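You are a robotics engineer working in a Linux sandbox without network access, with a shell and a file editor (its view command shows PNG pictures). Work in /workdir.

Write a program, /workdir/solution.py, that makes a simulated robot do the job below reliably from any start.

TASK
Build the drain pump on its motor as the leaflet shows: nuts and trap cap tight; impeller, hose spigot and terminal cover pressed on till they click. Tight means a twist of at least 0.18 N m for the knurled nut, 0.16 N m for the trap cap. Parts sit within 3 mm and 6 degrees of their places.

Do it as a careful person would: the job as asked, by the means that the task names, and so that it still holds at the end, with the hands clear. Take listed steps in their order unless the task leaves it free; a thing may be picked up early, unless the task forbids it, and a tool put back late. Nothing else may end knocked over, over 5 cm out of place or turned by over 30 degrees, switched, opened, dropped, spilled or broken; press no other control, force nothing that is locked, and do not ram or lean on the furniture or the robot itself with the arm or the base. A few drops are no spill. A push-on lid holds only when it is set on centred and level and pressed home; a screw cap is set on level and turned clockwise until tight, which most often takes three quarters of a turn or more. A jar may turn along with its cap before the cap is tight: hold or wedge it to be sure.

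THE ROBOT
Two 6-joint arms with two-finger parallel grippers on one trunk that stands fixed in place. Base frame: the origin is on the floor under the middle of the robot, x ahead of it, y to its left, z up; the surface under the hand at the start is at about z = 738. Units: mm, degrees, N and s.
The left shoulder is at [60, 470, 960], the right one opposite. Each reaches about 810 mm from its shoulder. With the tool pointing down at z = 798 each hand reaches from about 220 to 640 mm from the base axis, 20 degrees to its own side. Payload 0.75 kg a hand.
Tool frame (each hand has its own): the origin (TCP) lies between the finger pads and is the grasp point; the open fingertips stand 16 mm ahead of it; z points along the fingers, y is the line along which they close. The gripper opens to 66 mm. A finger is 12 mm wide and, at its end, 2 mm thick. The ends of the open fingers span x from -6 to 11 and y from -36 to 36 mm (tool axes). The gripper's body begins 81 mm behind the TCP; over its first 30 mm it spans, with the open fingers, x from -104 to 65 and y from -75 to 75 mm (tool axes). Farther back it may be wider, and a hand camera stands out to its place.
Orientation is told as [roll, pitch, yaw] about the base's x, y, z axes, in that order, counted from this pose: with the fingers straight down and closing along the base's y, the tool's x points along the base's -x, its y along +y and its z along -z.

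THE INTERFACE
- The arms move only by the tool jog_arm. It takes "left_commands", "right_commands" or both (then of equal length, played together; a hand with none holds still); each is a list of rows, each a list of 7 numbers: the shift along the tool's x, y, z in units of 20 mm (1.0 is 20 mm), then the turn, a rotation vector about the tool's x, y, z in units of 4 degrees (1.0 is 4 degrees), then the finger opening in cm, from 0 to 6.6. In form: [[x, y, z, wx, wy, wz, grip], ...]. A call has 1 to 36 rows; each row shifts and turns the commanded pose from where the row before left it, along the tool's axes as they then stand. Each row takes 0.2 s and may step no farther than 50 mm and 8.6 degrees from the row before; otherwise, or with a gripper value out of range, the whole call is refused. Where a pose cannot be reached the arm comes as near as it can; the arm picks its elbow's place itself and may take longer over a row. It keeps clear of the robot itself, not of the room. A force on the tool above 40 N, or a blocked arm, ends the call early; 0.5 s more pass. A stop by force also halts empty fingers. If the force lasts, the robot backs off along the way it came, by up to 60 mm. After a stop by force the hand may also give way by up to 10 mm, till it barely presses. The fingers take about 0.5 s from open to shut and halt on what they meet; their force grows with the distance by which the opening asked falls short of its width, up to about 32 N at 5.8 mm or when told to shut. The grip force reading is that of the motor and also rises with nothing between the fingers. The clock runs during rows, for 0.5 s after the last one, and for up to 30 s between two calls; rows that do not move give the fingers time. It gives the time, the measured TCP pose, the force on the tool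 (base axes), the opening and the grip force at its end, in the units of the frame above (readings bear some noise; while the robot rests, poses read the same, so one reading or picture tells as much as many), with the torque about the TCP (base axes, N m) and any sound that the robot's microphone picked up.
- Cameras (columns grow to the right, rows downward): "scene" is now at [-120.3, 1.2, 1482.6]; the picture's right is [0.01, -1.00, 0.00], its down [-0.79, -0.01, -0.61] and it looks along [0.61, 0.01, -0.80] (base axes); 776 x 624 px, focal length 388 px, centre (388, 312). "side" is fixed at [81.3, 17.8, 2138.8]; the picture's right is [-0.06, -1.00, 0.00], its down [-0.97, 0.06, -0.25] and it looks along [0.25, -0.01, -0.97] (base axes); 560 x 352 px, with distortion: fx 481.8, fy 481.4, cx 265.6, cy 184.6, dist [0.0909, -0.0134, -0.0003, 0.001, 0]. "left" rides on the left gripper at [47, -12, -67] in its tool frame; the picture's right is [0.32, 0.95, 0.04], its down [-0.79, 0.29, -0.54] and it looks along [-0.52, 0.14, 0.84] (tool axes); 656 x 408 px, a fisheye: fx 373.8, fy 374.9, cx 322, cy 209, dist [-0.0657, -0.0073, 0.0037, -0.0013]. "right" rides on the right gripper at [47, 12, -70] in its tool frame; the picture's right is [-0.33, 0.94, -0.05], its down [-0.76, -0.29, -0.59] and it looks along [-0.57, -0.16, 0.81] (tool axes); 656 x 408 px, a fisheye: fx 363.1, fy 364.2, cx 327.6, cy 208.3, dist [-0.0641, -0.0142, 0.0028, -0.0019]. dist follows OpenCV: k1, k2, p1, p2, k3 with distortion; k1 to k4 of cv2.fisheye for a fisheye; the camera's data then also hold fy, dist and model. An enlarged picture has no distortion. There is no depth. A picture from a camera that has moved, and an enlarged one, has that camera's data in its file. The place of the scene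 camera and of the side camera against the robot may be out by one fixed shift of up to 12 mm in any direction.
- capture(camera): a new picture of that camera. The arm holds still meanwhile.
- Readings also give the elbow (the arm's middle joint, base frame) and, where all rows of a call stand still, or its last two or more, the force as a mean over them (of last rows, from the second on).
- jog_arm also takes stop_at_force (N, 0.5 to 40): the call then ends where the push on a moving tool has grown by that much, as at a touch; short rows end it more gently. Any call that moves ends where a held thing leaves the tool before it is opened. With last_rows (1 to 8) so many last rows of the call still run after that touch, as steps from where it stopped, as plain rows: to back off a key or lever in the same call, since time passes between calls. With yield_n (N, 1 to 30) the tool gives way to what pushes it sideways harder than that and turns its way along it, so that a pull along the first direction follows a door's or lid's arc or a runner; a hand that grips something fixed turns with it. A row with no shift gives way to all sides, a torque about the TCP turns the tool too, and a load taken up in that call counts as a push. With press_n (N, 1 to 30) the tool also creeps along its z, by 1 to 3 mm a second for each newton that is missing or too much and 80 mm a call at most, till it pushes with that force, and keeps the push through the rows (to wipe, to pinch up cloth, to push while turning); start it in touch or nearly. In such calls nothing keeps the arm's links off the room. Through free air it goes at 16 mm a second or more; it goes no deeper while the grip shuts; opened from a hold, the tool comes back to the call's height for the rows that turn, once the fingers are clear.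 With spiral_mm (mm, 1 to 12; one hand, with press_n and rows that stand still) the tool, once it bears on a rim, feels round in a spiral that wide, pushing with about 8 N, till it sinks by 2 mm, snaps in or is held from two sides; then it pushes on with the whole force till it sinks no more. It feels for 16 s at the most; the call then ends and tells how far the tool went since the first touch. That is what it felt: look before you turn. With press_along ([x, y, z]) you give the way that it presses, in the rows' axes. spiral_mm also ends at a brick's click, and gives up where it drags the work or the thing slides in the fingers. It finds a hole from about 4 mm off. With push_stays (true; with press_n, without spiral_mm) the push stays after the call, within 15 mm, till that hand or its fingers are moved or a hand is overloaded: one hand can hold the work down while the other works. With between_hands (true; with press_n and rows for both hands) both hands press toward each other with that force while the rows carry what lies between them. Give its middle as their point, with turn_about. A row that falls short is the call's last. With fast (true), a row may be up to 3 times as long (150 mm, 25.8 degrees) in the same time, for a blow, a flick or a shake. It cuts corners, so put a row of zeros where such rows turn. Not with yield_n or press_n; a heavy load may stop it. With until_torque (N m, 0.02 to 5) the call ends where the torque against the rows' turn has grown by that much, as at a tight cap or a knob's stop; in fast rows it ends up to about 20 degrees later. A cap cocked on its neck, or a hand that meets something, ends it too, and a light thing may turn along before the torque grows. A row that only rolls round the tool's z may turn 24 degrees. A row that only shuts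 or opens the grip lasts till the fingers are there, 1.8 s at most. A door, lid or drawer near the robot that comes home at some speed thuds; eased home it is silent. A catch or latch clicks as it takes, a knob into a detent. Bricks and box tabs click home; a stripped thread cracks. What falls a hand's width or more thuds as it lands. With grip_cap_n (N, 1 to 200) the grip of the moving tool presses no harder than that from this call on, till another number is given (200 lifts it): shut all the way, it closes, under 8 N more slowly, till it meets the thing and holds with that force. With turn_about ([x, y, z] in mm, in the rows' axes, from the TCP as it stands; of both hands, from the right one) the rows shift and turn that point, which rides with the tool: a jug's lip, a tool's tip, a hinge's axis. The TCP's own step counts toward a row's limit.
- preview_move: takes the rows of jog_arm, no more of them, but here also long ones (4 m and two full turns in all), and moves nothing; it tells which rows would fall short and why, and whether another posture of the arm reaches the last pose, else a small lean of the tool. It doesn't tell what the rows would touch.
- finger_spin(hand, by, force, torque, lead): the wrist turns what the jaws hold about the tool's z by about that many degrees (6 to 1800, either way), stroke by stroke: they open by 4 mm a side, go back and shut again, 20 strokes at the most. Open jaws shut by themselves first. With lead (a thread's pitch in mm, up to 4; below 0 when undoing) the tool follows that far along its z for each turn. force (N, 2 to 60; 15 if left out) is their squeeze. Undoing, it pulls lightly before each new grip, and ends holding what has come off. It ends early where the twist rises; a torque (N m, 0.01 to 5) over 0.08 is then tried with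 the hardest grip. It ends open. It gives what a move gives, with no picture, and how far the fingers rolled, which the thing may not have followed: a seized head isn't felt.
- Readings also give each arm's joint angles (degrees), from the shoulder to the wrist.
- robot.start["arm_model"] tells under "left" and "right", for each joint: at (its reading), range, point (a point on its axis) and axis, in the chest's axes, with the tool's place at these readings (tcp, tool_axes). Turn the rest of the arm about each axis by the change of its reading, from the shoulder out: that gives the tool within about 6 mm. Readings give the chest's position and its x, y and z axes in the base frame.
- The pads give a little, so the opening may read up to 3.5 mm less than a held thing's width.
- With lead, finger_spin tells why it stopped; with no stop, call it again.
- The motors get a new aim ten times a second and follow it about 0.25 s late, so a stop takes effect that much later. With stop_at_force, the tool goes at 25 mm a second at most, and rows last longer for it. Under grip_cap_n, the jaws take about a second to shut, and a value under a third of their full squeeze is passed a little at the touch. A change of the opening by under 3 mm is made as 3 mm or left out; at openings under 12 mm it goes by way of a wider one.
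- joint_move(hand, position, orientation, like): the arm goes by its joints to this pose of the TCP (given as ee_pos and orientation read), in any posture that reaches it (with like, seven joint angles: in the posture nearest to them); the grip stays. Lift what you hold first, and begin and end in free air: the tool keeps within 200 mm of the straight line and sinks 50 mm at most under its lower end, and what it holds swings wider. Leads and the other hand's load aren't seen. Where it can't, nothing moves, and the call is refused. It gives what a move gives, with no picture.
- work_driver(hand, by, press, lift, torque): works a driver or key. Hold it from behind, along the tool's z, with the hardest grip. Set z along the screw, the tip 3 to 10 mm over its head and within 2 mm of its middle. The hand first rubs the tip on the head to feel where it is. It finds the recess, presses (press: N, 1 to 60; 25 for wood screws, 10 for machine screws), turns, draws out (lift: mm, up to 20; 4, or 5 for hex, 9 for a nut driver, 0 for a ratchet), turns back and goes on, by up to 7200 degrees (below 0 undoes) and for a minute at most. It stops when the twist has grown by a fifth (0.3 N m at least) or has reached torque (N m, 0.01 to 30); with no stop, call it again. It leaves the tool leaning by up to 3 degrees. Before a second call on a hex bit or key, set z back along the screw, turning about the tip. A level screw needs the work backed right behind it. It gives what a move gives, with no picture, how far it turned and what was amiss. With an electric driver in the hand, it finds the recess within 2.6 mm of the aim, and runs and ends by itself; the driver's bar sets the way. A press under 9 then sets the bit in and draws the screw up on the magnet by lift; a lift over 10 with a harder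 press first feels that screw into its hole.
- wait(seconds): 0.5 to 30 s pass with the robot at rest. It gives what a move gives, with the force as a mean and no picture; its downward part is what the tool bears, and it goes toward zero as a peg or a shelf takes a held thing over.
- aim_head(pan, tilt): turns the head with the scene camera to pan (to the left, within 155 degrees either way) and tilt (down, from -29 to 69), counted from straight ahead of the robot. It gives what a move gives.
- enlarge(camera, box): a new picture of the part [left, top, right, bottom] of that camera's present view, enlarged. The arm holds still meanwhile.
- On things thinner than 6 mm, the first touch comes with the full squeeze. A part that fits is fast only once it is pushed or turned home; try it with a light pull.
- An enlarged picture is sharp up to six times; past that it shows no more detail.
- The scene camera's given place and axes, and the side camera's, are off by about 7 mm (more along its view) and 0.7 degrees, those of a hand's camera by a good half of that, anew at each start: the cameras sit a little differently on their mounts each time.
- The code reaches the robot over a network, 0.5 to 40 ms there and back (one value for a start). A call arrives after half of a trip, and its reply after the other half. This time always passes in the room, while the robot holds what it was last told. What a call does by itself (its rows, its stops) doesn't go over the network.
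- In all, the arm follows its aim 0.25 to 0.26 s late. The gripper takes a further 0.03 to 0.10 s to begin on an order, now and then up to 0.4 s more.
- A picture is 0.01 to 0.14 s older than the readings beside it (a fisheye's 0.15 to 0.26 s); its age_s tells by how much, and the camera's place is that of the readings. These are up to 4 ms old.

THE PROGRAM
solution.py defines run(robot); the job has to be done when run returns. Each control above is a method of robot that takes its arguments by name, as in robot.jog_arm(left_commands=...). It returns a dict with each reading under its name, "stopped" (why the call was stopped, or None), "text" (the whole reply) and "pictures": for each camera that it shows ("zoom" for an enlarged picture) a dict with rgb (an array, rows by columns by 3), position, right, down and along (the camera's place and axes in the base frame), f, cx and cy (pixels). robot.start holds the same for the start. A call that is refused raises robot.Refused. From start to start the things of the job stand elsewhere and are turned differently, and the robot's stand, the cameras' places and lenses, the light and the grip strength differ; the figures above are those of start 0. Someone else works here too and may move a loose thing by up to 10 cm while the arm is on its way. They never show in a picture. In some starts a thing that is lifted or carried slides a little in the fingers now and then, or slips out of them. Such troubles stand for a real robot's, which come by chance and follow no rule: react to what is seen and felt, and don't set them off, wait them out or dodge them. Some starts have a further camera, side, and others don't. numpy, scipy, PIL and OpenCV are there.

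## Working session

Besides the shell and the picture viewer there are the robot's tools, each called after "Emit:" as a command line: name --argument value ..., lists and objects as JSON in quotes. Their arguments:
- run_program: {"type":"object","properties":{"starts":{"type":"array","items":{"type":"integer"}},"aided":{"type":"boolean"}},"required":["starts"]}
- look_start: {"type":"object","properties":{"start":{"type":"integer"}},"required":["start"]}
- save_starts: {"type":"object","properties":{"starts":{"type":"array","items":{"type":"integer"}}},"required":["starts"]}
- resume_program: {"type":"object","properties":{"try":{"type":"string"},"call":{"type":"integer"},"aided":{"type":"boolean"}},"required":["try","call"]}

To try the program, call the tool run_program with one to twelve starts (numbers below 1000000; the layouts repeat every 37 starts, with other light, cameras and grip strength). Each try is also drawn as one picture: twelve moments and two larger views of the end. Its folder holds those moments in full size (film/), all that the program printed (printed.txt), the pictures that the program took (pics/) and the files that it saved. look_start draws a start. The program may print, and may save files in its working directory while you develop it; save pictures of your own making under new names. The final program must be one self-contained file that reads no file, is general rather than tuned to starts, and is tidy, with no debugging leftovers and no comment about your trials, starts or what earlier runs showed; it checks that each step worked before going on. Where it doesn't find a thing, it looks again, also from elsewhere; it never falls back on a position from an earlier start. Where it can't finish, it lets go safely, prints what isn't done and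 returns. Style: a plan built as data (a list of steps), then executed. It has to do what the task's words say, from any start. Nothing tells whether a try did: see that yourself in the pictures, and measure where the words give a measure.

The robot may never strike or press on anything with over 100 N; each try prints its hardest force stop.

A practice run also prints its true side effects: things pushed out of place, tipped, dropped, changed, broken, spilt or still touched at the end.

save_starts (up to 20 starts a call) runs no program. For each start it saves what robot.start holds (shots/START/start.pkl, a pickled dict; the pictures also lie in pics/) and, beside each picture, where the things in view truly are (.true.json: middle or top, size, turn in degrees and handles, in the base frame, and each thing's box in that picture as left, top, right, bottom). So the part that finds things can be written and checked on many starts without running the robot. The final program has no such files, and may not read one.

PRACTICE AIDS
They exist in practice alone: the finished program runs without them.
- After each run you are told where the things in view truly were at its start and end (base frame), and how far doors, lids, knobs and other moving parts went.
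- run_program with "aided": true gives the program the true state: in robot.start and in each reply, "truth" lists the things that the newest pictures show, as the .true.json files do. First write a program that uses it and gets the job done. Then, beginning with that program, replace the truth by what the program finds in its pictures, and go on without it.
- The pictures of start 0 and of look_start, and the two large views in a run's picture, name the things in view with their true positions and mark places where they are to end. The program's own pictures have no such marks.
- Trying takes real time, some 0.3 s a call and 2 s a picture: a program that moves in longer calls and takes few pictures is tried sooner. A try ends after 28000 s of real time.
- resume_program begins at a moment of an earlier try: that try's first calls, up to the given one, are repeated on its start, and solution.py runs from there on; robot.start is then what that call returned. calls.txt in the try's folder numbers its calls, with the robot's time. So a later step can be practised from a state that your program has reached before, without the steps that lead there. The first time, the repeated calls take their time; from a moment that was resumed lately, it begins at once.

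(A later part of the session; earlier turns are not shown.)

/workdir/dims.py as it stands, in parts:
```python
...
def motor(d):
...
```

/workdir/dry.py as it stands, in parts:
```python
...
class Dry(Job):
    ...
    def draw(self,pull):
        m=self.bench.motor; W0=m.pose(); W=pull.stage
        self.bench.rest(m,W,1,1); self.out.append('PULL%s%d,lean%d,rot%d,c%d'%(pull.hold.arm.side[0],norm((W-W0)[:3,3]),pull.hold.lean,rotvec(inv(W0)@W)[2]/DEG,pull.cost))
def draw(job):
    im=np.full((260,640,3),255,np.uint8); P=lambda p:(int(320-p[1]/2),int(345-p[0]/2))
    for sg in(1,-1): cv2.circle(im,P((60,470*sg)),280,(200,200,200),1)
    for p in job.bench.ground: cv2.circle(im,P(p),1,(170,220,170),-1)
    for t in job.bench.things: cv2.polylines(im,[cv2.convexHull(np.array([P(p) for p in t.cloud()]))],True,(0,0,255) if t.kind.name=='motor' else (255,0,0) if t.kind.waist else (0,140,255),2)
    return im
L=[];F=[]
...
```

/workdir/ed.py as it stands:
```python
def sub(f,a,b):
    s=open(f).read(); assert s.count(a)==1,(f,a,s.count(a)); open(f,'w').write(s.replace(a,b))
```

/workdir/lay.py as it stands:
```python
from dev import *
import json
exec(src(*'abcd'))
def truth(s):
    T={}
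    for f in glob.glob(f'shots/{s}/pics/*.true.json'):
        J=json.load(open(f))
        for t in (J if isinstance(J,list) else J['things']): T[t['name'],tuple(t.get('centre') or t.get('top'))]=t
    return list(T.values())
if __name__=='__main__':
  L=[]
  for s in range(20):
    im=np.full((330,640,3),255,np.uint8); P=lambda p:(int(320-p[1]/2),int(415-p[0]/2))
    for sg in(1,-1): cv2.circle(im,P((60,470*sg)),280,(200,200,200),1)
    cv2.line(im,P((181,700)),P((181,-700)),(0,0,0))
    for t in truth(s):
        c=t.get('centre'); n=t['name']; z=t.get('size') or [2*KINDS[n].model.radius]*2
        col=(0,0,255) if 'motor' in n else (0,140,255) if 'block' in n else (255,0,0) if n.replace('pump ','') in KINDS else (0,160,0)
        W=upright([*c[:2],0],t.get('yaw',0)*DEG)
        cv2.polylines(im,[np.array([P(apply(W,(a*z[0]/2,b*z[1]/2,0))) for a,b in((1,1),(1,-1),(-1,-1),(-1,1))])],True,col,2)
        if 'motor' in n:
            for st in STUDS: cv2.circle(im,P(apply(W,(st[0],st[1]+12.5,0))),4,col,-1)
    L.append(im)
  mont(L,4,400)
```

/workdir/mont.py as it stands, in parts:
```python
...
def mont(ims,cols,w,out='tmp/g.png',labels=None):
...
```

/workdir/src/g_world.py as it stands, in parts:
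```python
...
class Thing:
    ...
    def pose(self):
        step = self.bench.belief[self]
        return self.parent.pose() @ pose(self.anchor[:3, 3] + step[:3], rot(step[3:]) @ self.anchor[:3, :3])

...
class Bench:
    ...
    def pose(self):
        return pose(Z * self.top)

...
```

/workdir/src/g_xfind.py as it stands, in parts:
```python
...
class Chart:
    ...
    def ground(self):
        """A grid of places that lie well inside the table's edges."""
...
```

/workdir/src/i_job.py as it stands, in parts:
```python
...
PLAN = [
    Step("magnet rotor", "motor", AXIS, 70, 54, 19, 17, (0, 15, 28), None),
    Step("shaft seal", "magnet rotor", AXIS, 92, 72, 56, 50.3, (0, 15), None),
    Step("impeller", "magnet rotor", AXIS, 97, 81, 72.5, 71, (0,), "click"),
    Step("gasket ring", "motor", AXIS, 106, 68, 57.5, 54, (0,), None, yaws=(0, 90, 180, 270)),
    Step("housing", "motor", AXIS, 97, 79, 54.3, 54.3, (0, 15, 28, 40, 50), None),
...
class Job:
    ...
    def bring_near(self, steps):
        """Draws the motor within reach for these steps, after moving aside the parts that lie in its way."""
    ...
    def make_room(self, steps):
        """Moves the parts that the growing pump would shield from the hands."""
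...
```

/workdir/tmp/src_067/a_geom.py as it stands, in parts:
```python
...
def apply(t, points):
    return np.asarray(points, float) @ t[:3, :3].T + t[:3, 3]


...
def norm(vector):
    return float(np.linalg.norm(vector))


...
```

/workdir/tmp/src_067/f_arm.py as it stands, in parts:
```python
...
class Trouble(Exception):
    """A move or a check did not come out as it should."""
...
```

Emit:
run_program --starts '[15,45,19,38,43,54,47]' --aided true

```text
start 15: the program ran to its end; ended at 294 s after 226 calls; force stops 0; side effects: none; picture: runs/068_start15/film.png
truly, at the start (base frame, mm): pump motor middle [496.0, 18.0, 796.0], turned -102.0 degrees; magnet rotor middle [545.0, 297.0, 771.0], turned -55.0 degrees; shaft seal middle [597.0, 310.0, 746.0]; gasket ring middle [406.0, 414.0, 743.0]; pump housing middle [537.0, 180.0, 777.0], turned -3.0 degrees; check valve middle [633.0, 455.0, 752.0], turned -113.0 degrees; coin strainer middle [559.0, -337.0, 759.0], turned 8.0 degrees; impeller middle [352.0, -271.0, 750.0], turned -163.0 degrees; knurled nut middle [562.0, -203.0, 747.0], turned -135.0 degrees; knurled nut middle [338.0, 33.0, 747.0], turned -20.0 degrees; knurled nut middle [630.0, -135.0, 747.0], turned 47.0 degrees; hose spigot middle [352.0, -141.0, 755.0], turned 160.0 degrees; trap cap middle [701.0, -347.0, 753.0], turned 165.0 degrees; terminal cover middle [447.0, -318.0, 749.0], turned 66.0 degrees; rotor block middle [420.0, 239.0, 769.0], turned 37.0 degrees
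truly, at the end (base frame, mm): pump motor middle [382.0, -124.0, 797.0], turned -108.0 degrees; magnet rotor middle [545.0, 297.0, 771.0], turned -55.0 degrees; shaft seal middle [597.0, 310.0, 746.0]; gasket ring middle [406.0, 414.0, 743.0]; pump housing middle [537.0, 180.0, 777.0], turned -3.0 degrees; check valve middle [633.0, 455.0, 752.0], turned -113.0 degrees; coin strainer middle [559.0, -337.0, 759.0], turned 8.0 degrees; impeller middle [352.0, -271.0, 750.0], turned -163.0 degrees; knurled nut middle [562.0, -203.0, 747.0], turned -135.0 degrees; knurled nut middle [498.0, -420.0, 747.0], turned 25.0 degrees; knurled nut middle [630.0, -135.0, 747.0], turned 47.0 degrees; hose spigot middle [391.0, -409.0, 765.0], turned -15.0 degrees; trap cap middle [701.0, -347.0, 753.0], turned 165.0 degrees; terminal cover middle [447.0, -318.0, 749.0], turned 66.0 degrees; rotor block middle [420.0, 239.0, 769.0], turned 37.0 degrees
Trouble: the motor is not in sight.
Trouble: the motor is not in sight.
Trouble: the motor is not in sight.
Trouble: the motor is not in sight.
Trouble: the motor is not in sight.
Trouble: the motor is not in sight.
Trouble: the motor is not in sight.
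Giving up: too many attempts have failed.
Not fitted: magnet rotor, shaft seal, impeller, gasket ring, housing, knurled nut, knurled nut, knurled nut, check valve, hose spigot, coin strainer, trap cap, terminal cover

start 45: the program ran to its end; ended at 1311 s after 949 calls; force stops 0; side effects: none; picture: runs/068_start45/film.png
truly, at the start (base frame, mm): pump motor middle [454.0, -77.0, 800.0], turned 14.0 degrees; magnet rotor middle [326.0, 17.0, 777.0], turned -54.0 degrees; shaft seal middle [312.0, -24.0, 754.0]; gasket ring middle [610.0, 303.0, 751.0]; pump housing middle [476.0, 108.0, 782.0], turned -115.0 degrees; check valve middle [232.0, -267.0, 759.0], turned -57.0 degrees; coin strainer middle [618.0, -354.0, 766.0], turned 12.0 degrees; impeller middle [324.0, 423.0, 757.0], turned 105.0 degrees; knurled nut middle [344.0, -293.0, 754.0], turned -7.0 degrees; knurled nut middle [475.0, -410.0, 754.0], turned -30.0 degrees; knurled nut middle [392.0, -518.0, 754.0], turned 166.0 degrees; hose spigot middle [302.0, -383.0, 762.0], turned -90.0 degrees; trap cap middle [471.0, -254.0, 760.0], turned -1.0 degrees; terminal cover middle [575.0, -193.0, 756.0], turned 65.0 degrees; rotor block middle [368.0, 159.0, 756.0], turned -136.0 degrees
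truly, at the end (base frame, mm): pump motor middle [415.0, -144.0, 800.0], turned 44.0 degrees; magnet rotor middle [407.0, -135.0, 792.0], turned 39.0 degrees; shaft seal middle [409.0, -136.0, 800.0]; gasket ring middle [407.0, -135.0, 801.0]; pump housing middle [402.0, -123.0, 833.0], turned 44.0 degrees; check valve middle [424.0, -81.0, 845.0], turned -163.0 degrees; coin strainer middle [406.0, -135.0, 861.0], turned 87.0 degrees; impeller middle [407.0, -135.0, 823.0], turned 88.0 degrees; knurled nut middle [396.0, -190.0, 849.0], turned 29.0 degrees; knurled nut middle [369.0, -95.0, 849.0], turned 40.0 degrees; knurled nut middle [462.0, -127.0, 849.0], turned -179.0 degrees; hose spigot middle [424.0, -80.0, 857.0], turned 9.0 degrees; trap cap middle [406.0, -135.0, 871.0], turned 20.0 degrees; terminal cover middle [453.0, -184.0, 799.0], turned -136.0 degrees
Trouble: the right arm was stopped in row 4 (right hand): the held thing left the tool; the commanded pose is now the measured one.
The pump is built.

start 19: the program ran to its end; ended at 1718 s after 1266 calls; force stops 0; side effects: none; picture: runs/068_start19/film.png
truly, at the start (base frame, mm): pump motor middle [560.0, 68.0, 784.0], turned 44.0 degrees; magnet rotor middle [351.0, -122.0, 761.0], turned 150.0 degrees; shaft seal middle [416.0, -233.0, 738.0]; gasket ring middle [400.0, 375.0, 734.0]; pump housing middle [652.0, 287.0, 766.0], turned 53.0 degrees; check valve middle [321.0, -388.0, 743.0], turned -172.0 degrees; coin strainer middle [633.0, -419.0, 749.0], turned -57.0 degrees; impeller middle [449.0, 498.0, 741.0], turned 126.0 degrees; knurled nut middle [412.0, -22.0, 738.0], turned -128.0 degrees; knurled nut middle [356.0, -290.0, 738.0], turned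 -99.0 degrees; knurled nut middle [513.0, -211.0, 738.0], turned -50.0 degrees; hose spigot middle [535.0, -148.0, 746.0], turned 67.0 degrees; trap cap middle [511.0, 443.0, 744.0], turned -89.0 degrees; terminal cover middle [460.0, -203.0, 740.0], turned 161.0 degrees; rotor block middle [428.0, 196.0, 759.0], turned -120.0 degrees
truly, at the end (base frame, mm): pump motor middle [389.0, -125.0, 784.0], turned 53.0 degrees; magnet rotor middle [380.0, -118.0, 775.0], turned -172.0 degrees; shaft seal middle [381.0, -117.0, 784.0]; gasket ring middle [380.0, -118.0, 785.0]; pump housing middle [373.0, -106.0, 817.0], turned 53.0 degrees; check valve middle [389.0, -60.0, 829.0], turned -88.0 degrees; coin strainer middle [380.0, -118.0, 845.0], turned 61.0 degrees; impeller middle [380.0, -118.0, 806.0], turned -172.0 degrees; knurled nut middle [433.0, -100.0, 833.0], turned -62.0 degrees; knurled nut middle [378.0, -174.0, 833.0], turned 22.0 degrees; knurled nut middle [335.0, -84.0, 833.0], turned -34.0 degrees; hose spigot middle [389.0, -60.0, 841.0], turned -92.0 degrees; trap cap middle [380.0, -118.0, 855.0], turned 154.0 degrees; terminal cover middle [434.0, -158.0, 783.0], turned -126.0 degrees
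Trouble: the fingers did not close on the housing.
The pump is built.

start 38: the program ran to its end; ended at 1310 s after 980 calls; force stops 0; side effects: none; picture: runs/068_start38/film.png
truly, at the start (base frame, mm): pump motor middle [409.0, -9.0, 798.0], turned 90.0 degrees; magnet rotor middle [287.0, 277.0, 774.0], turned -37.0 degrees; shaft seal middle [383.0, -306.0, 751.0]; gasket ring middle [336.0, 397.0, 747.0]; pump housing middle [528.0, 209.0, 780.0], turned 87.0 degrees; check valve middle [539.0, -285.0, 756.0], turned -9.0 degrees; coin strainer middle [422.0, -414.0, 763.0], turned -139.0 degrees; impeller middle [569.0, -31.0, 754.0], turned -152.0 degrees; knurled nut middle [397.0, 132.0, 751.0], turned 165.0 degrees; knurled nut middle [353.0, -145.0, 751.0], turned 133.0 degrees; knurled nut middle [382.0, 183.0, 751.0], turned 50.0 degrees; hose spigot middle [530.0, -141.0, 759.0], turned -50.0 degrees; trap cap middle [291.0, -495.0, 757.0], turned -15.0 degrees; terminal cover middle [466.0, -344.0, 753.0], turned -106.0 degrees; rotor block middle [319.0, 147.0, 772.0], turned 97.0 degrees; leaflet middle [749.0, -11.0, 878.0], turned -83.0 degrees
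truly, at the end (base frame, mm): pump motor middle [344.0, -79.0, 798.0], turned 111.0 degrees; magnet rotor middle [333.0, -84.0, 789.0], turned -28.0 degrees; shaft seal middle [333.0, -83.0, 798.0]; gasket ring middle [333.0, -84.0, 799.0]; pump housing middle [319.0, -83.0, 831.0], turned 111.0 degrees; check valve middle [288.0, -45.0, 844.0], turned 58.0 degrees; coin strainer middle [332.0, -83.0, 860.0], turned -57.0 degrees; impeller middle [333.0, -84.0, 821.0], turned -25.0 degrees; knurled nut middle [347.0, -28.0, 849.0], turned 40.0 degrees; knurled nut middle [280.0, -104.0, 849.0], turned 46.0 degrees; knurled nut middle [381.0, -115.0, 849.0], turned 12.0 degrees; hose spigot middle [287.0, -45.0, 856.0], turned -28.0 degrees; trap cap middle [332.0, -83.0, 870.0], turned -173.0 degrees; terminal cover middle [397.0, -58.0, 797.0], turned 112.0 degrees
The pump is built.

start 43: the program ran to its end; ended at 1330 s after 976 calls; force stops 0; side effects: none; picture: runs/068_start43/film.png
truly, at the start (base frame, mm): pump motor middle [382.0, 10.0, 803.0], turned 169.0 degrees; magnet rotor middle [521.0, -95.0, 778.0], turned -30.0 degrees; shaft seal middle [447.0, -246.0, 754.0]; gasket ring middle [615.0, 354.0, 751.0]; pump housing middle [463.0, 221.0, 784.0], turned -46.0 degrees; check valve middle [351.0, -327.0, 760.0], turned 54.0 degrees; coin strainer middle [499.0, -30.0, 767.0], turned -5.0 degrees; impeller middle [505.0, 449.0, 758.0], turned 161.0 degrees; knurled nut middle [566.0, -322.0, 755.0], turned -19.0 degrees; knurled nut middle [259.0, -291.0, 755.0], turned -43.0 degrees; knurled nut middle [280.0, -192.0, 755.0], turned 178.0 degrees; hose spigot middle [285.0, -402.0, 763.0], turned 70.0 degrees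; trap cap middle [422.0, 403.0, 761.0], turned -127.0 degrees; terminal cover middle [359.0, -261.0, 757.0], turned 92.0 degrees; rotor block middle [322.0, 194.0, 776.0], turned 83.0 degrees
truly, at the end (base frame, mm): pump motor middle [334.0, -70.0, 803.0], turned -178.0 degrees; magnet rotor middle [335.0, -82.0, 794.0], turned 4.0 degrees; shaft seal middle [336.0, -83.0, 803.0]; gasket ring middle [335.0, -82.0, 804.0]; pump housing middle [330.0, -95.0, 837.0], turned -177.0 degrees; check valve middle [283.0, -113.0, 850.0], turned 11.0 degrees; coin strainer middle [335.0, -81.0, 866.0], turned -16.0 degrees; impeller middle [335.0, -82.0, 826.0], turned 47.0 degrees; knurled nut middle [337.0, -141.0, 855.0], turned 69.0 degrees; knurled nut middle [285.0, -50.0, 855.0], turned -168.0 degrees; knurled nut middle [381.0, -46.0, 855.0], turned 168.0 degrees; hose spigot middle [283.0, -113.0, 863.0], turned 172.0 degrees; trap cap middle [335.0, -82.0, 877.0], turned 97.0 degrees; terminal cover middle [332.0, -11.0, 802.0], turned 3.0 degrees; rotor block middle [322.0, 194.0, 776.0], turned 83.0 degrees
The pump is built.

start 54: the program ran to its end; ended at 1279 s after 952 calls; force stops 0; side effects: none; picture: runs/068_start54/film.png
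truly, at the start (base frame, mm): pump motor middle [297.0, 35.0, 808.0], turned 173.0 degrees; magnet rotor middle [524.0, 354.0, 782.0], turned 84.0 degrees; shaft seal middle [433.0, -96.0, 757.0]; gasket ring middle [337.0, 461.0, 753.0]; pump housing middle [409.0, 236.0, 788.0], turned -98.0 degrees; check valve middle [440.0, -11.0, 763.0], turned -73.0 degrees; coin strainer middle [252.0, -145.0, 770.0], turned 173.0 degrees; impeller middle [424.0, -330.0, 761.0], turned -103.0 degrees; knurled nut middle [307.0, 361.0, 758.0], turned -4.0 degrees; knurled nut middle [246.0, 462.0, 758.0], turned 44.0 degrees; knurled nut middle [231.0, -268.0, 758.0], turned 77.0 degrees; hose spigot middle [439.0, -212.0, 766.0], turned -125.0 degrees; trap cap middle [537.0, -256.0, 764.0], turned 62.0 degrees; terminal cover middle [559.0, -148.0, 760.0], turned -122.0 degrees; rotor block middle [285.0, 219.0, 780.0], turned 94.0 degrees; leaflet middle [716.0, 52.0, 892.0], turned -87.0 degrees
truly, at the end (base frame, mm): pump motor middle [281.0, 44.0, 808.0], turned -175.0 degrees; magnet rotor middle [283.0, 31.0, 798.0], turned 27.0 degrees; shaft seal middle [282.0, 29.0, 809.0]; gasket ring middle [281.0, 31.0, 808.0]; pump housing middle [278.0, 17.0, 844.0], turned -175.0 degrees; check valve middle [230.0, -5.0, 857.0], turned -145.0 degrees; coin strainer middle [282.0, 30.0, 874.0], turned 43.0 degrees; impeller middle [283.0, 31.0, 832.0], turned -40.0 degrees; knurled nut middle [288.0, -30.0, 862.0], turned -49.0 degrees; knurled nut middle [329.0, 71.0, 862.0], turned 10.0 degrees; knurled nut middle [229.0, 62.0, 862.0], turned 147.0 degrees; hose spigot middle [230.0, -5.0, 870.0], turned -55.0 degrees; trap cap middle [283.0, 30.0, 885.0], turned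 -150.0 degrees; terminal cover middle [276.0, 105.0, 807.0], turned -176.0 degrees; rotor block middle [285.0, 219.0, 780.0], turned 94.0 degrees
Trouble: the left arm was stopped in row 1 (left hand): the held thing left the tool; the commanded pose is now the measured one.
The pump is built.

start 47: the program ran to its end; ended at 1754 s after 1279 calls; force stops 0; side effects: none; picture: runs/068_start47/film.png
truly, at the start (base frame, mm): pump motor middle [493.0, 59.0, 800.0], turned 85.0 degrees; magnet rotor middle [389.0, 615.0, 774.0], turned -77.0 degrees; shaft seal middle [286.0, 569.0, 749.0]; gasket ring middle [567.0, 473.0, 744.0]; pump housing middle [537.0, 327.0, 780.0], turned 94.0 degrees; check valve middle [339.0, 462.0, 754.0], turned -115.0 degrees; coin strainer middle [348.0, -236.0, 761.0], turned -136.0 degrees; impeller middle [584.0, 200.0, 752.0], turned 10.0 degrees; knurled nut middle [443.0, 210.0, 749.0], turned -63.0 degrees; knurled nut middle [326.0, 92.0, 749.0], turned -79.0 degrees; knurled nut middle [330.0, 14.0, 749.0], turned 24.0 degrees; hose spigot middle [519.0, -92.0, 758.0], turned 142.0 degrees; trap cap middle [378.0, -114.0, 756.0], turned -101.0 degrees; terminal cover middle [416.0, -188.0, 751.0], turned -10.0 degrees; rotor block middle [370.0, 314.0, 751.0], turned -44.0 degrees
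truly, at the end (base frame, mm): pump motor middle [401.0, 135.0, 800.0], turned 95.0 degrees; magnet rotor middle [388.0, 134.0, 790.0], turned -131.0 degrees; shaft seal middle [389.0, 132.0, 800.0]; gasket ring middle [390.0, 133.0, 800.0]; pump housing middle [375.0, 139.0, 835.0], turned 95.0 degrees; check valve middle [353.0, 187.0, 849.0], turned -169.0 degrees; coin strainer middle [388.0, 134.0, 866.0], turned -160.0 degrees; impeller middle [388.0, 134.0, 824.0], turned 51.0 degrees; knurled nut middle [419.0, 188.0, 854.0], turned -85.0 degrees; knurled nut middle [327.0, 128.0, 854.0], turned -60.0 degrees; knurled nut middle [429.0, 87.0, 854.0], turned -115.0 degrees; hose spigot middle [354.0, 187.0, 862.0], turned 84.0 degrees; trap cap middle [389.0, 134.0, 877.0], turned 59.0 degrees; terminal cover middle [462.0, 141.0, 798.0], turned -85.0 degrees; rotor block middle [370.0, 314.0, 751.0], turned -44.0 degrees
Trouble: the gasket ring is not on its seat.
Trouble: the gasket ring is not on its seat.
The pump is built.
```

```bash
cd /workdir && sed -i 's/if hold.lean else '"''"'))$/if hold.lean else '"''"')); return True/' dry.py; grep -v "  see\|settle" runs/068_start15/log.txt | tail -32 | cut -c1-190; grep "motor" runs/068_start15/log.txt | tail -14 | cut -c1-150; ls runs/068_start15/pics | grep "scene.png"
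```

```text
15 28 fingers 0.91 [-6.05  4.14  3.64  0.    0.01  0.  ]
37 65 fingers 0.88 [ 1.07 -2.11 -3.58  0.   -0.   -0.  ]
77 135 found magnet rotor 1.51 [548.32 297.94 770.38] 0.0
81 140 CHECKPOINT p call 81
81 140 hop hose spigot [ 352.95 -141.26  755.62] [ 390.   -408.    738.77] [0. 0. 1.] (-40, 345, Grip(height=21, width=33, ahead=3.0, dent=0, cant=0, aside=0))
81 140 take hose spigot right -40 180 (21, 33, 3.0, 0, 0, 0)
90 157   at [ 0.64  0.16 -0.57]
91 159   width 31.9 33.07 33.1
95 166   taken 0 0.53
98 169   held [-10.81  -0.16  26.97] [ 36.76   0.09 -43.95]
103 176 hop knurled nut [339.8   33.79 747.09] [ 498.  -420.   738.8] [0. 0. 1.] (15, 60, Grip(height=12.5, width=25, ahead=3.0, dent=0, cant=0, aside=0))
103 176 take knurled nut right 15 15 (12.5, 25, 3.0, 0, 0, 0)
109 186   at [ 0.91  0.67 -0.04]
110 187   width 23.7 25.05 33.5
114 195   taken 0 1.0
117 197   held [ 5.62 -0.01 21.74] [-15.4    0.02 -55.19]
122 204 take motor right 28 75 (69, 13.8, 3.0, 0, 0, 0)
128 217   at [ 0.7   1.11 -1.73]
129 218   width 13.4 13.82 33.2
130 224   pulled [-105.   -115.91   -2.65] [-106.17 -107.09    0.26] [10.8, 14.6, -4.9] 13.7 -108.67 -102.31
143 235   motor [ 411.98 -106.58  738.91] -109.41
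143 235 take motor right 0 75 (69, 13.8, 3.0, 0, 0, 0)
150 249   at [ 1.06  0.82 -1.81]
151 250   width 13.4 13.82 33.3
152 252   pulled [-16.43 -19.04  -1.25] [-15.17 -15.36   0.02] [14.5, 18.5, -4.7] 13.6 -106.63 -109.34
165 262 TROUBLE the motor is not in sight
175 267 TROUBLE the motor is not in sight
185 272 TROUBLE the motor is not in sight
195 277 TROUBLE the motor is not in sight
205 282 TROUBLE the motor is not in sight
215 287 TROUBLE the motor is not in sight
225 292 TROUBLE the motor is not in sight
185 272   see 28 motor NO 0.68 810 [-2.2  1.3  0.3  1.7  2.1  0.6] range -0.05 Bench 910
185 272 TROUBLE the motor is not in sight
195 277   see 29 motor NO 0.69 810 [-2.2  1.3  0.3  1.7  2.1  0.6] range -0.05 Bench 910
195 277   see 29 motor NO 0.69 810 [-2.2  1.3  0.2  1.7  2.1  0.6] range -0.04 Bench 910
195 277 TROUBLE the motor is not in sight
205 282   see 30 motor NO 0.69 810 [-2.2  1.3  0.3  1.7  2.1  0.6] range -0.05 Bench 910
205 282   see 30 motor NO 0.69 810 [-1.3  1.5  0.3  1.7  2.1  0.7] range -0.04 Bench 910
205 282 TROUBLE the motor is not in sight
215 287   see 31 motor NO 0.69 810 [-1.3  1.6  0.3  1.7  2.1  0.7] range -0.03 Bench 910
215 287   see 31 motor NO 0.69 810 [-1.3  1.6  0.3  1.7  2.1  0.6] range -0.04 Bench 910
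215 287 TROUBLE the motor is not in sight
225 292   see 32 motor NO 0.68 810 [-1.3  1.6  0.3  1.7  2.1  0.6] range -0.03 Bench 910
225 292   see 32 motor NO 0.68 810 [-1.3  1.6  0.2  1.7  2.1  0.6] range -0.03 Bench 910
225 292 TROUBLE the motor is not in sight
000_scene.png
006_scene.png
162_scene.png
185_scene.png
192_scene.png
195_scene.png
202_scene.png
205_scene.png
212_scene.png
215_scene.png
222_scene.png
225_scene.png
232_scene.png
235_scene.png
242_scene.png
245_scene.png
252_scene.png
```

```bash
cd /workdir && python - <<'E'
import cv2
from mont import mont
im=cv2.imread('runs/068_start15/v/032.jpg'); print(im.shape)
im2=cv2.imread('runs/068_start15/film.png')
mont([im[380:820,1150:1750],im2[600:,640:]],2,620)
E
cat src/e_est.py
```

```text
(951, 2328, 3)


# ---------------------------------------------------------------- what is known, and how well

class Belief:
    """One Kalman filter over the errors of arms and cameras and the places of the things."""

    def __init__(self):
        self.state, self.covariance, self.slots = np.zeros(0), np.zeros((0, 0)), {}

    def __getitem__(self, key):
        return self.state[self.slots[key]]

    def reset(self, key, value, deviation):
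        if key not in self.slots:
            self.slots[key] = len(self.state) + np.arange(len(deviation))
            self.state = np.r_[self.state, np.zeros(len(deviation))]
            self.covariance = np.pad(self.covariance, (0, len(deviation)))
        at = self.slots[key]
        self.state[at] = value
        self.covariance[at] = self.covariance[:, at] = 0
        self.loosen(key, deviation)

    def deviation(self, key):
        return np.sqrt(self.covariance.diagonal()[self.slots[key]])

    def loosen(self, key, deviation):
        self.covariance[self.slots[key], self.slots[key]] += np.square(deviation)

    def fade(self, key, share, deviation):
        at = self.slots[key]
        self.state[at] *= share
        self.covariance[at] *= share
        self.covariance[:, at] *= share
        self.loosen(key, np.multiply(deviation, math.sqrt(1 - share ** 2)))

    def _slope(self, predict, keys):
        back, slope = inv(predict()), np.zeros((6, len(self.state)))
        for i in np.concatenate([self.slots[key] for key in keys]):
            self.state[i] += 1e-5
            slope[:, i] = untwist(back @ predict()) * 1e5
            self.state[i] -= 1e-5
        return slope

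    def spread(self, predict, keys):
        """Twists of one standard deviation of a predicted pose."""
        slope = self._slope(predict, keys)
        sizes, axes = np.linalg.eigh(slope @ self.covariance @ slope.T)
        return axes * np.sqrt(np.maximum(sizes, 1e-12))

    def update(self, predict, keys, fit, size, blur=0.16):
        """Takes in the fitted pose of a model of this size that is true to `blur` mm, unless it contradicts the belief."""
        sizes, axes = np.linalg.eigh(fit.information)
        whiten, before = (axes * np.sqrt(np.maximum(sizes, 0))).T, self.state.copy()
        errors = blur * whiten @ np.c_[np.diag([0.5, 0.5, 1.0, *[0.7 / size] * 3]), np.r_[inv(fit.pose)[:3, 3] / size, 0, 0, 0]]
        noise = np.eye(6) + errors @ errors.T
        for _ in range(4):
            slope = whiten @ self._slope(predict, keys)
            miss = whiten @ untwist(inv(predict()) @ fit.pose) + slope @ (self.state - before)
            weight = np.linalg.inv(slope @ self.covariance @ slope.T + noise)
            gain = self.covariance @ slope.T @ weight
            step = before + gain @ miss - self.state
            self.state += step
            if norm(slope @ step) < 30:
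                break
        if miss @ weight @ miss > 45:
            self.state = before
            return False
        keep = np.eye(len(before)) - gain @ slope
        self.covariance = keep @ self.covariance @ keep.T + gain @ noise @ gain.T
        return True
```

View /workdir/tmp/g.png

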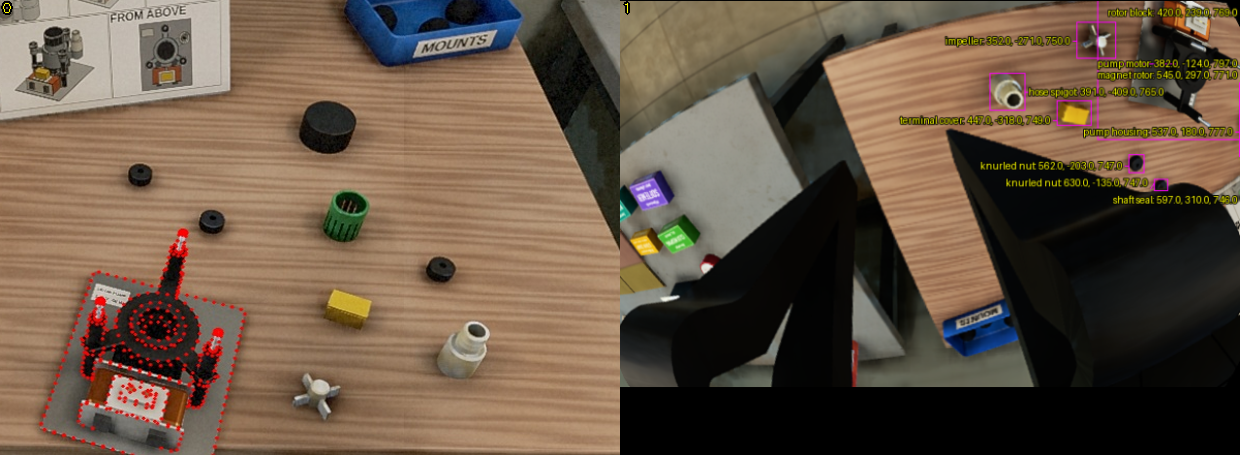

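```bash
cd /workdir && cat dry.py
```

```text
from lay import *
import sys,time,types
exec(src())
def show(*a): pass
def log(*a): pass
class R: pass
def make(s,rng=None):
    r=R(); r.start=pickle.load(open(f'shots/{s}/start.pkl','rb')); job=Dry(r); b=job.bench
    T=truth(s)
    if rng:
        S=[t for t in T if t['name'] in KINDS and t['name'] not in('gasket ring','rotor block','trap cap')]
        for t,c in zip(S,rng.permutation([t['centre'] for t in S])): t['centre']=list(c+rng.normal(0,4,3)); t['yaw']=rng.uniform(0,360)
        tru(T,'pump motor')['yaw']+=180*rng.integers(2)+rng.uniform(-8,8); tru(T,'pump housing')['yaw']+=180*rng.integers(2)
        s=rng.uniform(0,99)
    m=tru(T,'pump motor'); sc=m['size'][1]/185
    job.belief.reset('bench',[sc,m['foot_top_z'][0]],[.004,1.5])
    view=View(r.start['pictures']['scene']); job.head.told=view.told; b.ground=Chart(b,view,job.head.camera()).ground()
    for t in T:
        n=t['name'].replace('pump ','')
        if n not in KINDS: continue
        th=b.motor if n=='motor' else Thing(KINDS[n],b); W=upright([*t['centre'][:2],b.top],t.get('yaw',0)*DEG)
        if n=='motor': W=W@pose([0,12.5*sc,0])
        else: b.things.append(th)
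        if n=='housing': W=W@pose([-5.8*sc,-12.8*sc,0])
        if n=='hose spigot': W=upright([*t['centre'][:2],b.top+16.5*sc],s*77*DEG)@pose([0,0,0],rot(Y*90*DEG))@pose([0,0,-26*sc])
        b.rest(th,W,1.5,1)
    return job
class Dry(Job):
    def pick(self,thing,hold): self.held=thing; self.out.append(hold.arm.side[0].upper()+('%d'%hold.lean if hold.lean else '')); return True
    def hop(self,thing,remaining,keep_out=None):
        try: pick,goal,place=self.planner.first_hop(thing,remaining,keep_out)
        except Trouble:
            im=draw(self); P=lambda p:(int(320-p[1]/2),int(345-p[0]/2)); ob=self.bench.obstacles(thing)
            cv2.circle(im,P(thing.middle()),6,(0,0,0),-1)
            for p in np.vstack(self.planner.spots(thing,ob)):
                H=self.planner.holds(thing.kind,self.planner.resting(thing,p,np.eye(3)),thing.kind.waist,CARRY_LEANS,ob)
                cv2.circle(im,P(p),2,[(99,99,99),(255,0,255),(0,160,0)][len({h.arm for h in H})],-1)
            F.append(im); self.out.append('picks%d'%len(self.planner.holds(thing.kind,thing.pose(),thing.kind.waist,CARRY_LEANS,ob))); raise
        self.bench.rest(thing,goal@upright((0,0,0),(place.yaw-pick.yaw)*DEG),1,1); self.out.append(pick.arm.side[0]+'%d'%pick.lean)
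    def draw(self,pull):
        m=self.bench.motor; W0=m.pose(); W=pull.stage
        self.bench.rest(m,W,1,1); self.out.append('PULL%s%d,lean%d,rot%d,c%d'%(pull.hold.arm.side[0],norm((W-W0)[:3,3]),pull.hold.lean,rotvec(inv(W0)@W)[2]/DEG,pull.cost))
def draw(job):
    im=np.full((260,640,3),255,np.uint8); P=lambda p:(int(320-p[1]/2),int(345-p[0]/2))
    for sg in(1,-1): cv2.circle(im,P((60,470*sg)),280,(200,200,200),1)
    for p in job.bench.ground: cv2.circle(im,P(p),1,(170,220,170),-1)
    for t in job.bench.things: cv2.polylines(im,[cv2.convexHull(np.array([P(p) for p in t.cloud()]))],True,(0,0,255) if t.kind.name=='motor' else (255,0,0) if t.kind.waist else (0,140,255),2)
    return im
L=[];F=[]
for s in [int(a) for a in sys.argv[1:]] or range(20):
    job=make(s%20,np.random.default_rng(s) if s>19 else None); job.out=[]; t0=time.time()
    try:
        job.bring_near(PLAN); job.make_room(PLAN); L.append(draw(job))
        for step in PLAN:
            job.out.append('|'+step.part.split()[-1][:3])
            try:
                hold=job.fetch(step); th=job.held
            except Trouble as e:
                if 'in sight' not in str(e): job.out.append('!!'+str(e))
                th=next((t for t in job.bench.things if t.loose and t.kind.name==step.part),None)
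                if not th: th=Thing(KINDS[step.part],job.bench); job.bench.things.append(th)
            th.put(job.motor,job.seat(step),1,1); th.step=step
    except Trouble as e: job.out.append('!!'+str(e))
    o=' '.join(job.out); print(s,'%.0fs'%(time.time()-t0),o if '!!' in o or os.environ.get('V') else o.split('|')[0],flush=True)
mont(F,3,500) if F else mont(L,4,400)
```

```bash
cd /workdir && python - <<'E'
from ed import sub
sub('dry.py','''job.bring_near(PLAN); job.make_room(PLAN); L.append(draw(job))
''','''oh=lambda:cKDTree(job.bench.ground).query(apply(job.motor.pose(),np.array([(x,y,0) for x in(-75,75) for y in(-105,80)])*job.bench.scale)[:,:2])[0].max()
        o0=oh(); job.bring_near(PLAN); job.make_room(PLAN); L.append(draw(job)); job.out.append('OH %d->%d edge %d axis %d'%(o0,oh(),job.bench.ground[np.abs(job.bench.ground[:,1])<60,0].min()-36,min(norm((job.motor.pose()[:3,3]-a.shoulder)[:2]) for a in job.arms)))
        if os.environ.get('Q'): raise Trouble('')
''')
E
Q=1 python dry.py 2>&1 | cut -c1-220
```

```text
0 4s r0 r0 r0 r0 r0 PULLr113,lean15,rot-23,c204 OH 7->5 edge 270 axis 489 !!
1 2s r0 PULLr85,lean0,rot21,c149 OH 4->22 edge 246 axis 486 !!
2 1s PULLr33,lean0,rot10,c83 OH 5->15 edge 222 axis 485 !!
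3 1s PULLr30,lean0,rot5,c76 OH 6->7 edge 234 axis 489 !!
4 5s r-40 r0 r15 r0 PULLr120,lean0,rot0,c192 OH 5->46 edge 246 axis 491 !!
5 2s r0 PULLr104,lean0,rot-21,c225 OH 5->48 edge 258 axis 485 !!
6 1s PULLr81,lean0,rot-10,c145 OH 5->38 edge 234 axis 485 !!
7 2s l0 PULLl88,lean34,rot25,c190 OH 5->6 edge 246 axis 498 !!
8 1s PULLr76,lean15,rot21,c155 OH 5->7 edge 246 axis 486 !!
9 4s r0 r0 r0 PULLr81,lean0,rot-6,c130 OH 5->7 edge 246 axis 489 !!
10 3s l0 l0 l0 PULLl104,lean0,rot23,c189 OH 4->12 edge 270 axis 484 !!
11 11s l0 l0 l0 PULLl142,lean28,rot-24,c241 OH 6->5 edge 246 axis 488 !!
12 1s PULLr68,lean0,rot-15,c138 OH 7->29 edge 246 axis 491 !!
13 3s r0 r0 PULLr153,lean15,rot-10,c337 PULLr18,lean0,rot3,c120 OH 5->51 edge 270 axis 490 !!
14 2s r0 PULLr82,lean0,rot-7,c130 OH 5->7 edge 234 axis 491 !!
15 2s l-40 r0 PULLr152,lean28,rot-6,c597 PULLr19,lean0,rot2,c370 OH 5->80 edge 318 axis 489 !!
16 3s r0 r0 r0 PULLr60,lean46,rot12,c414 PULLr59,lean34,rot12,c297 PULLr97,lean15,rot21,c187 OH 6->28 edge 318 axis 484 !!
17 1s PULLl19,lean0,rot4,c213 OH 61->65 edge 234 axis 486 !!
18 2s r0 r0 PULLr92,lean0,rot-8,c143 OH 6->7 edge 258 axis 488 !!
19 7s r0 r0 r0 r0 r90 PULLr59,lean46,rot-2,c491 PULLr67,lean40,rot20,c339 PULLr88,lean28,rot25,c209 PULLr32,lean0,rot8,c83 OH 7->23 edge 306 axis 489 !!
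```

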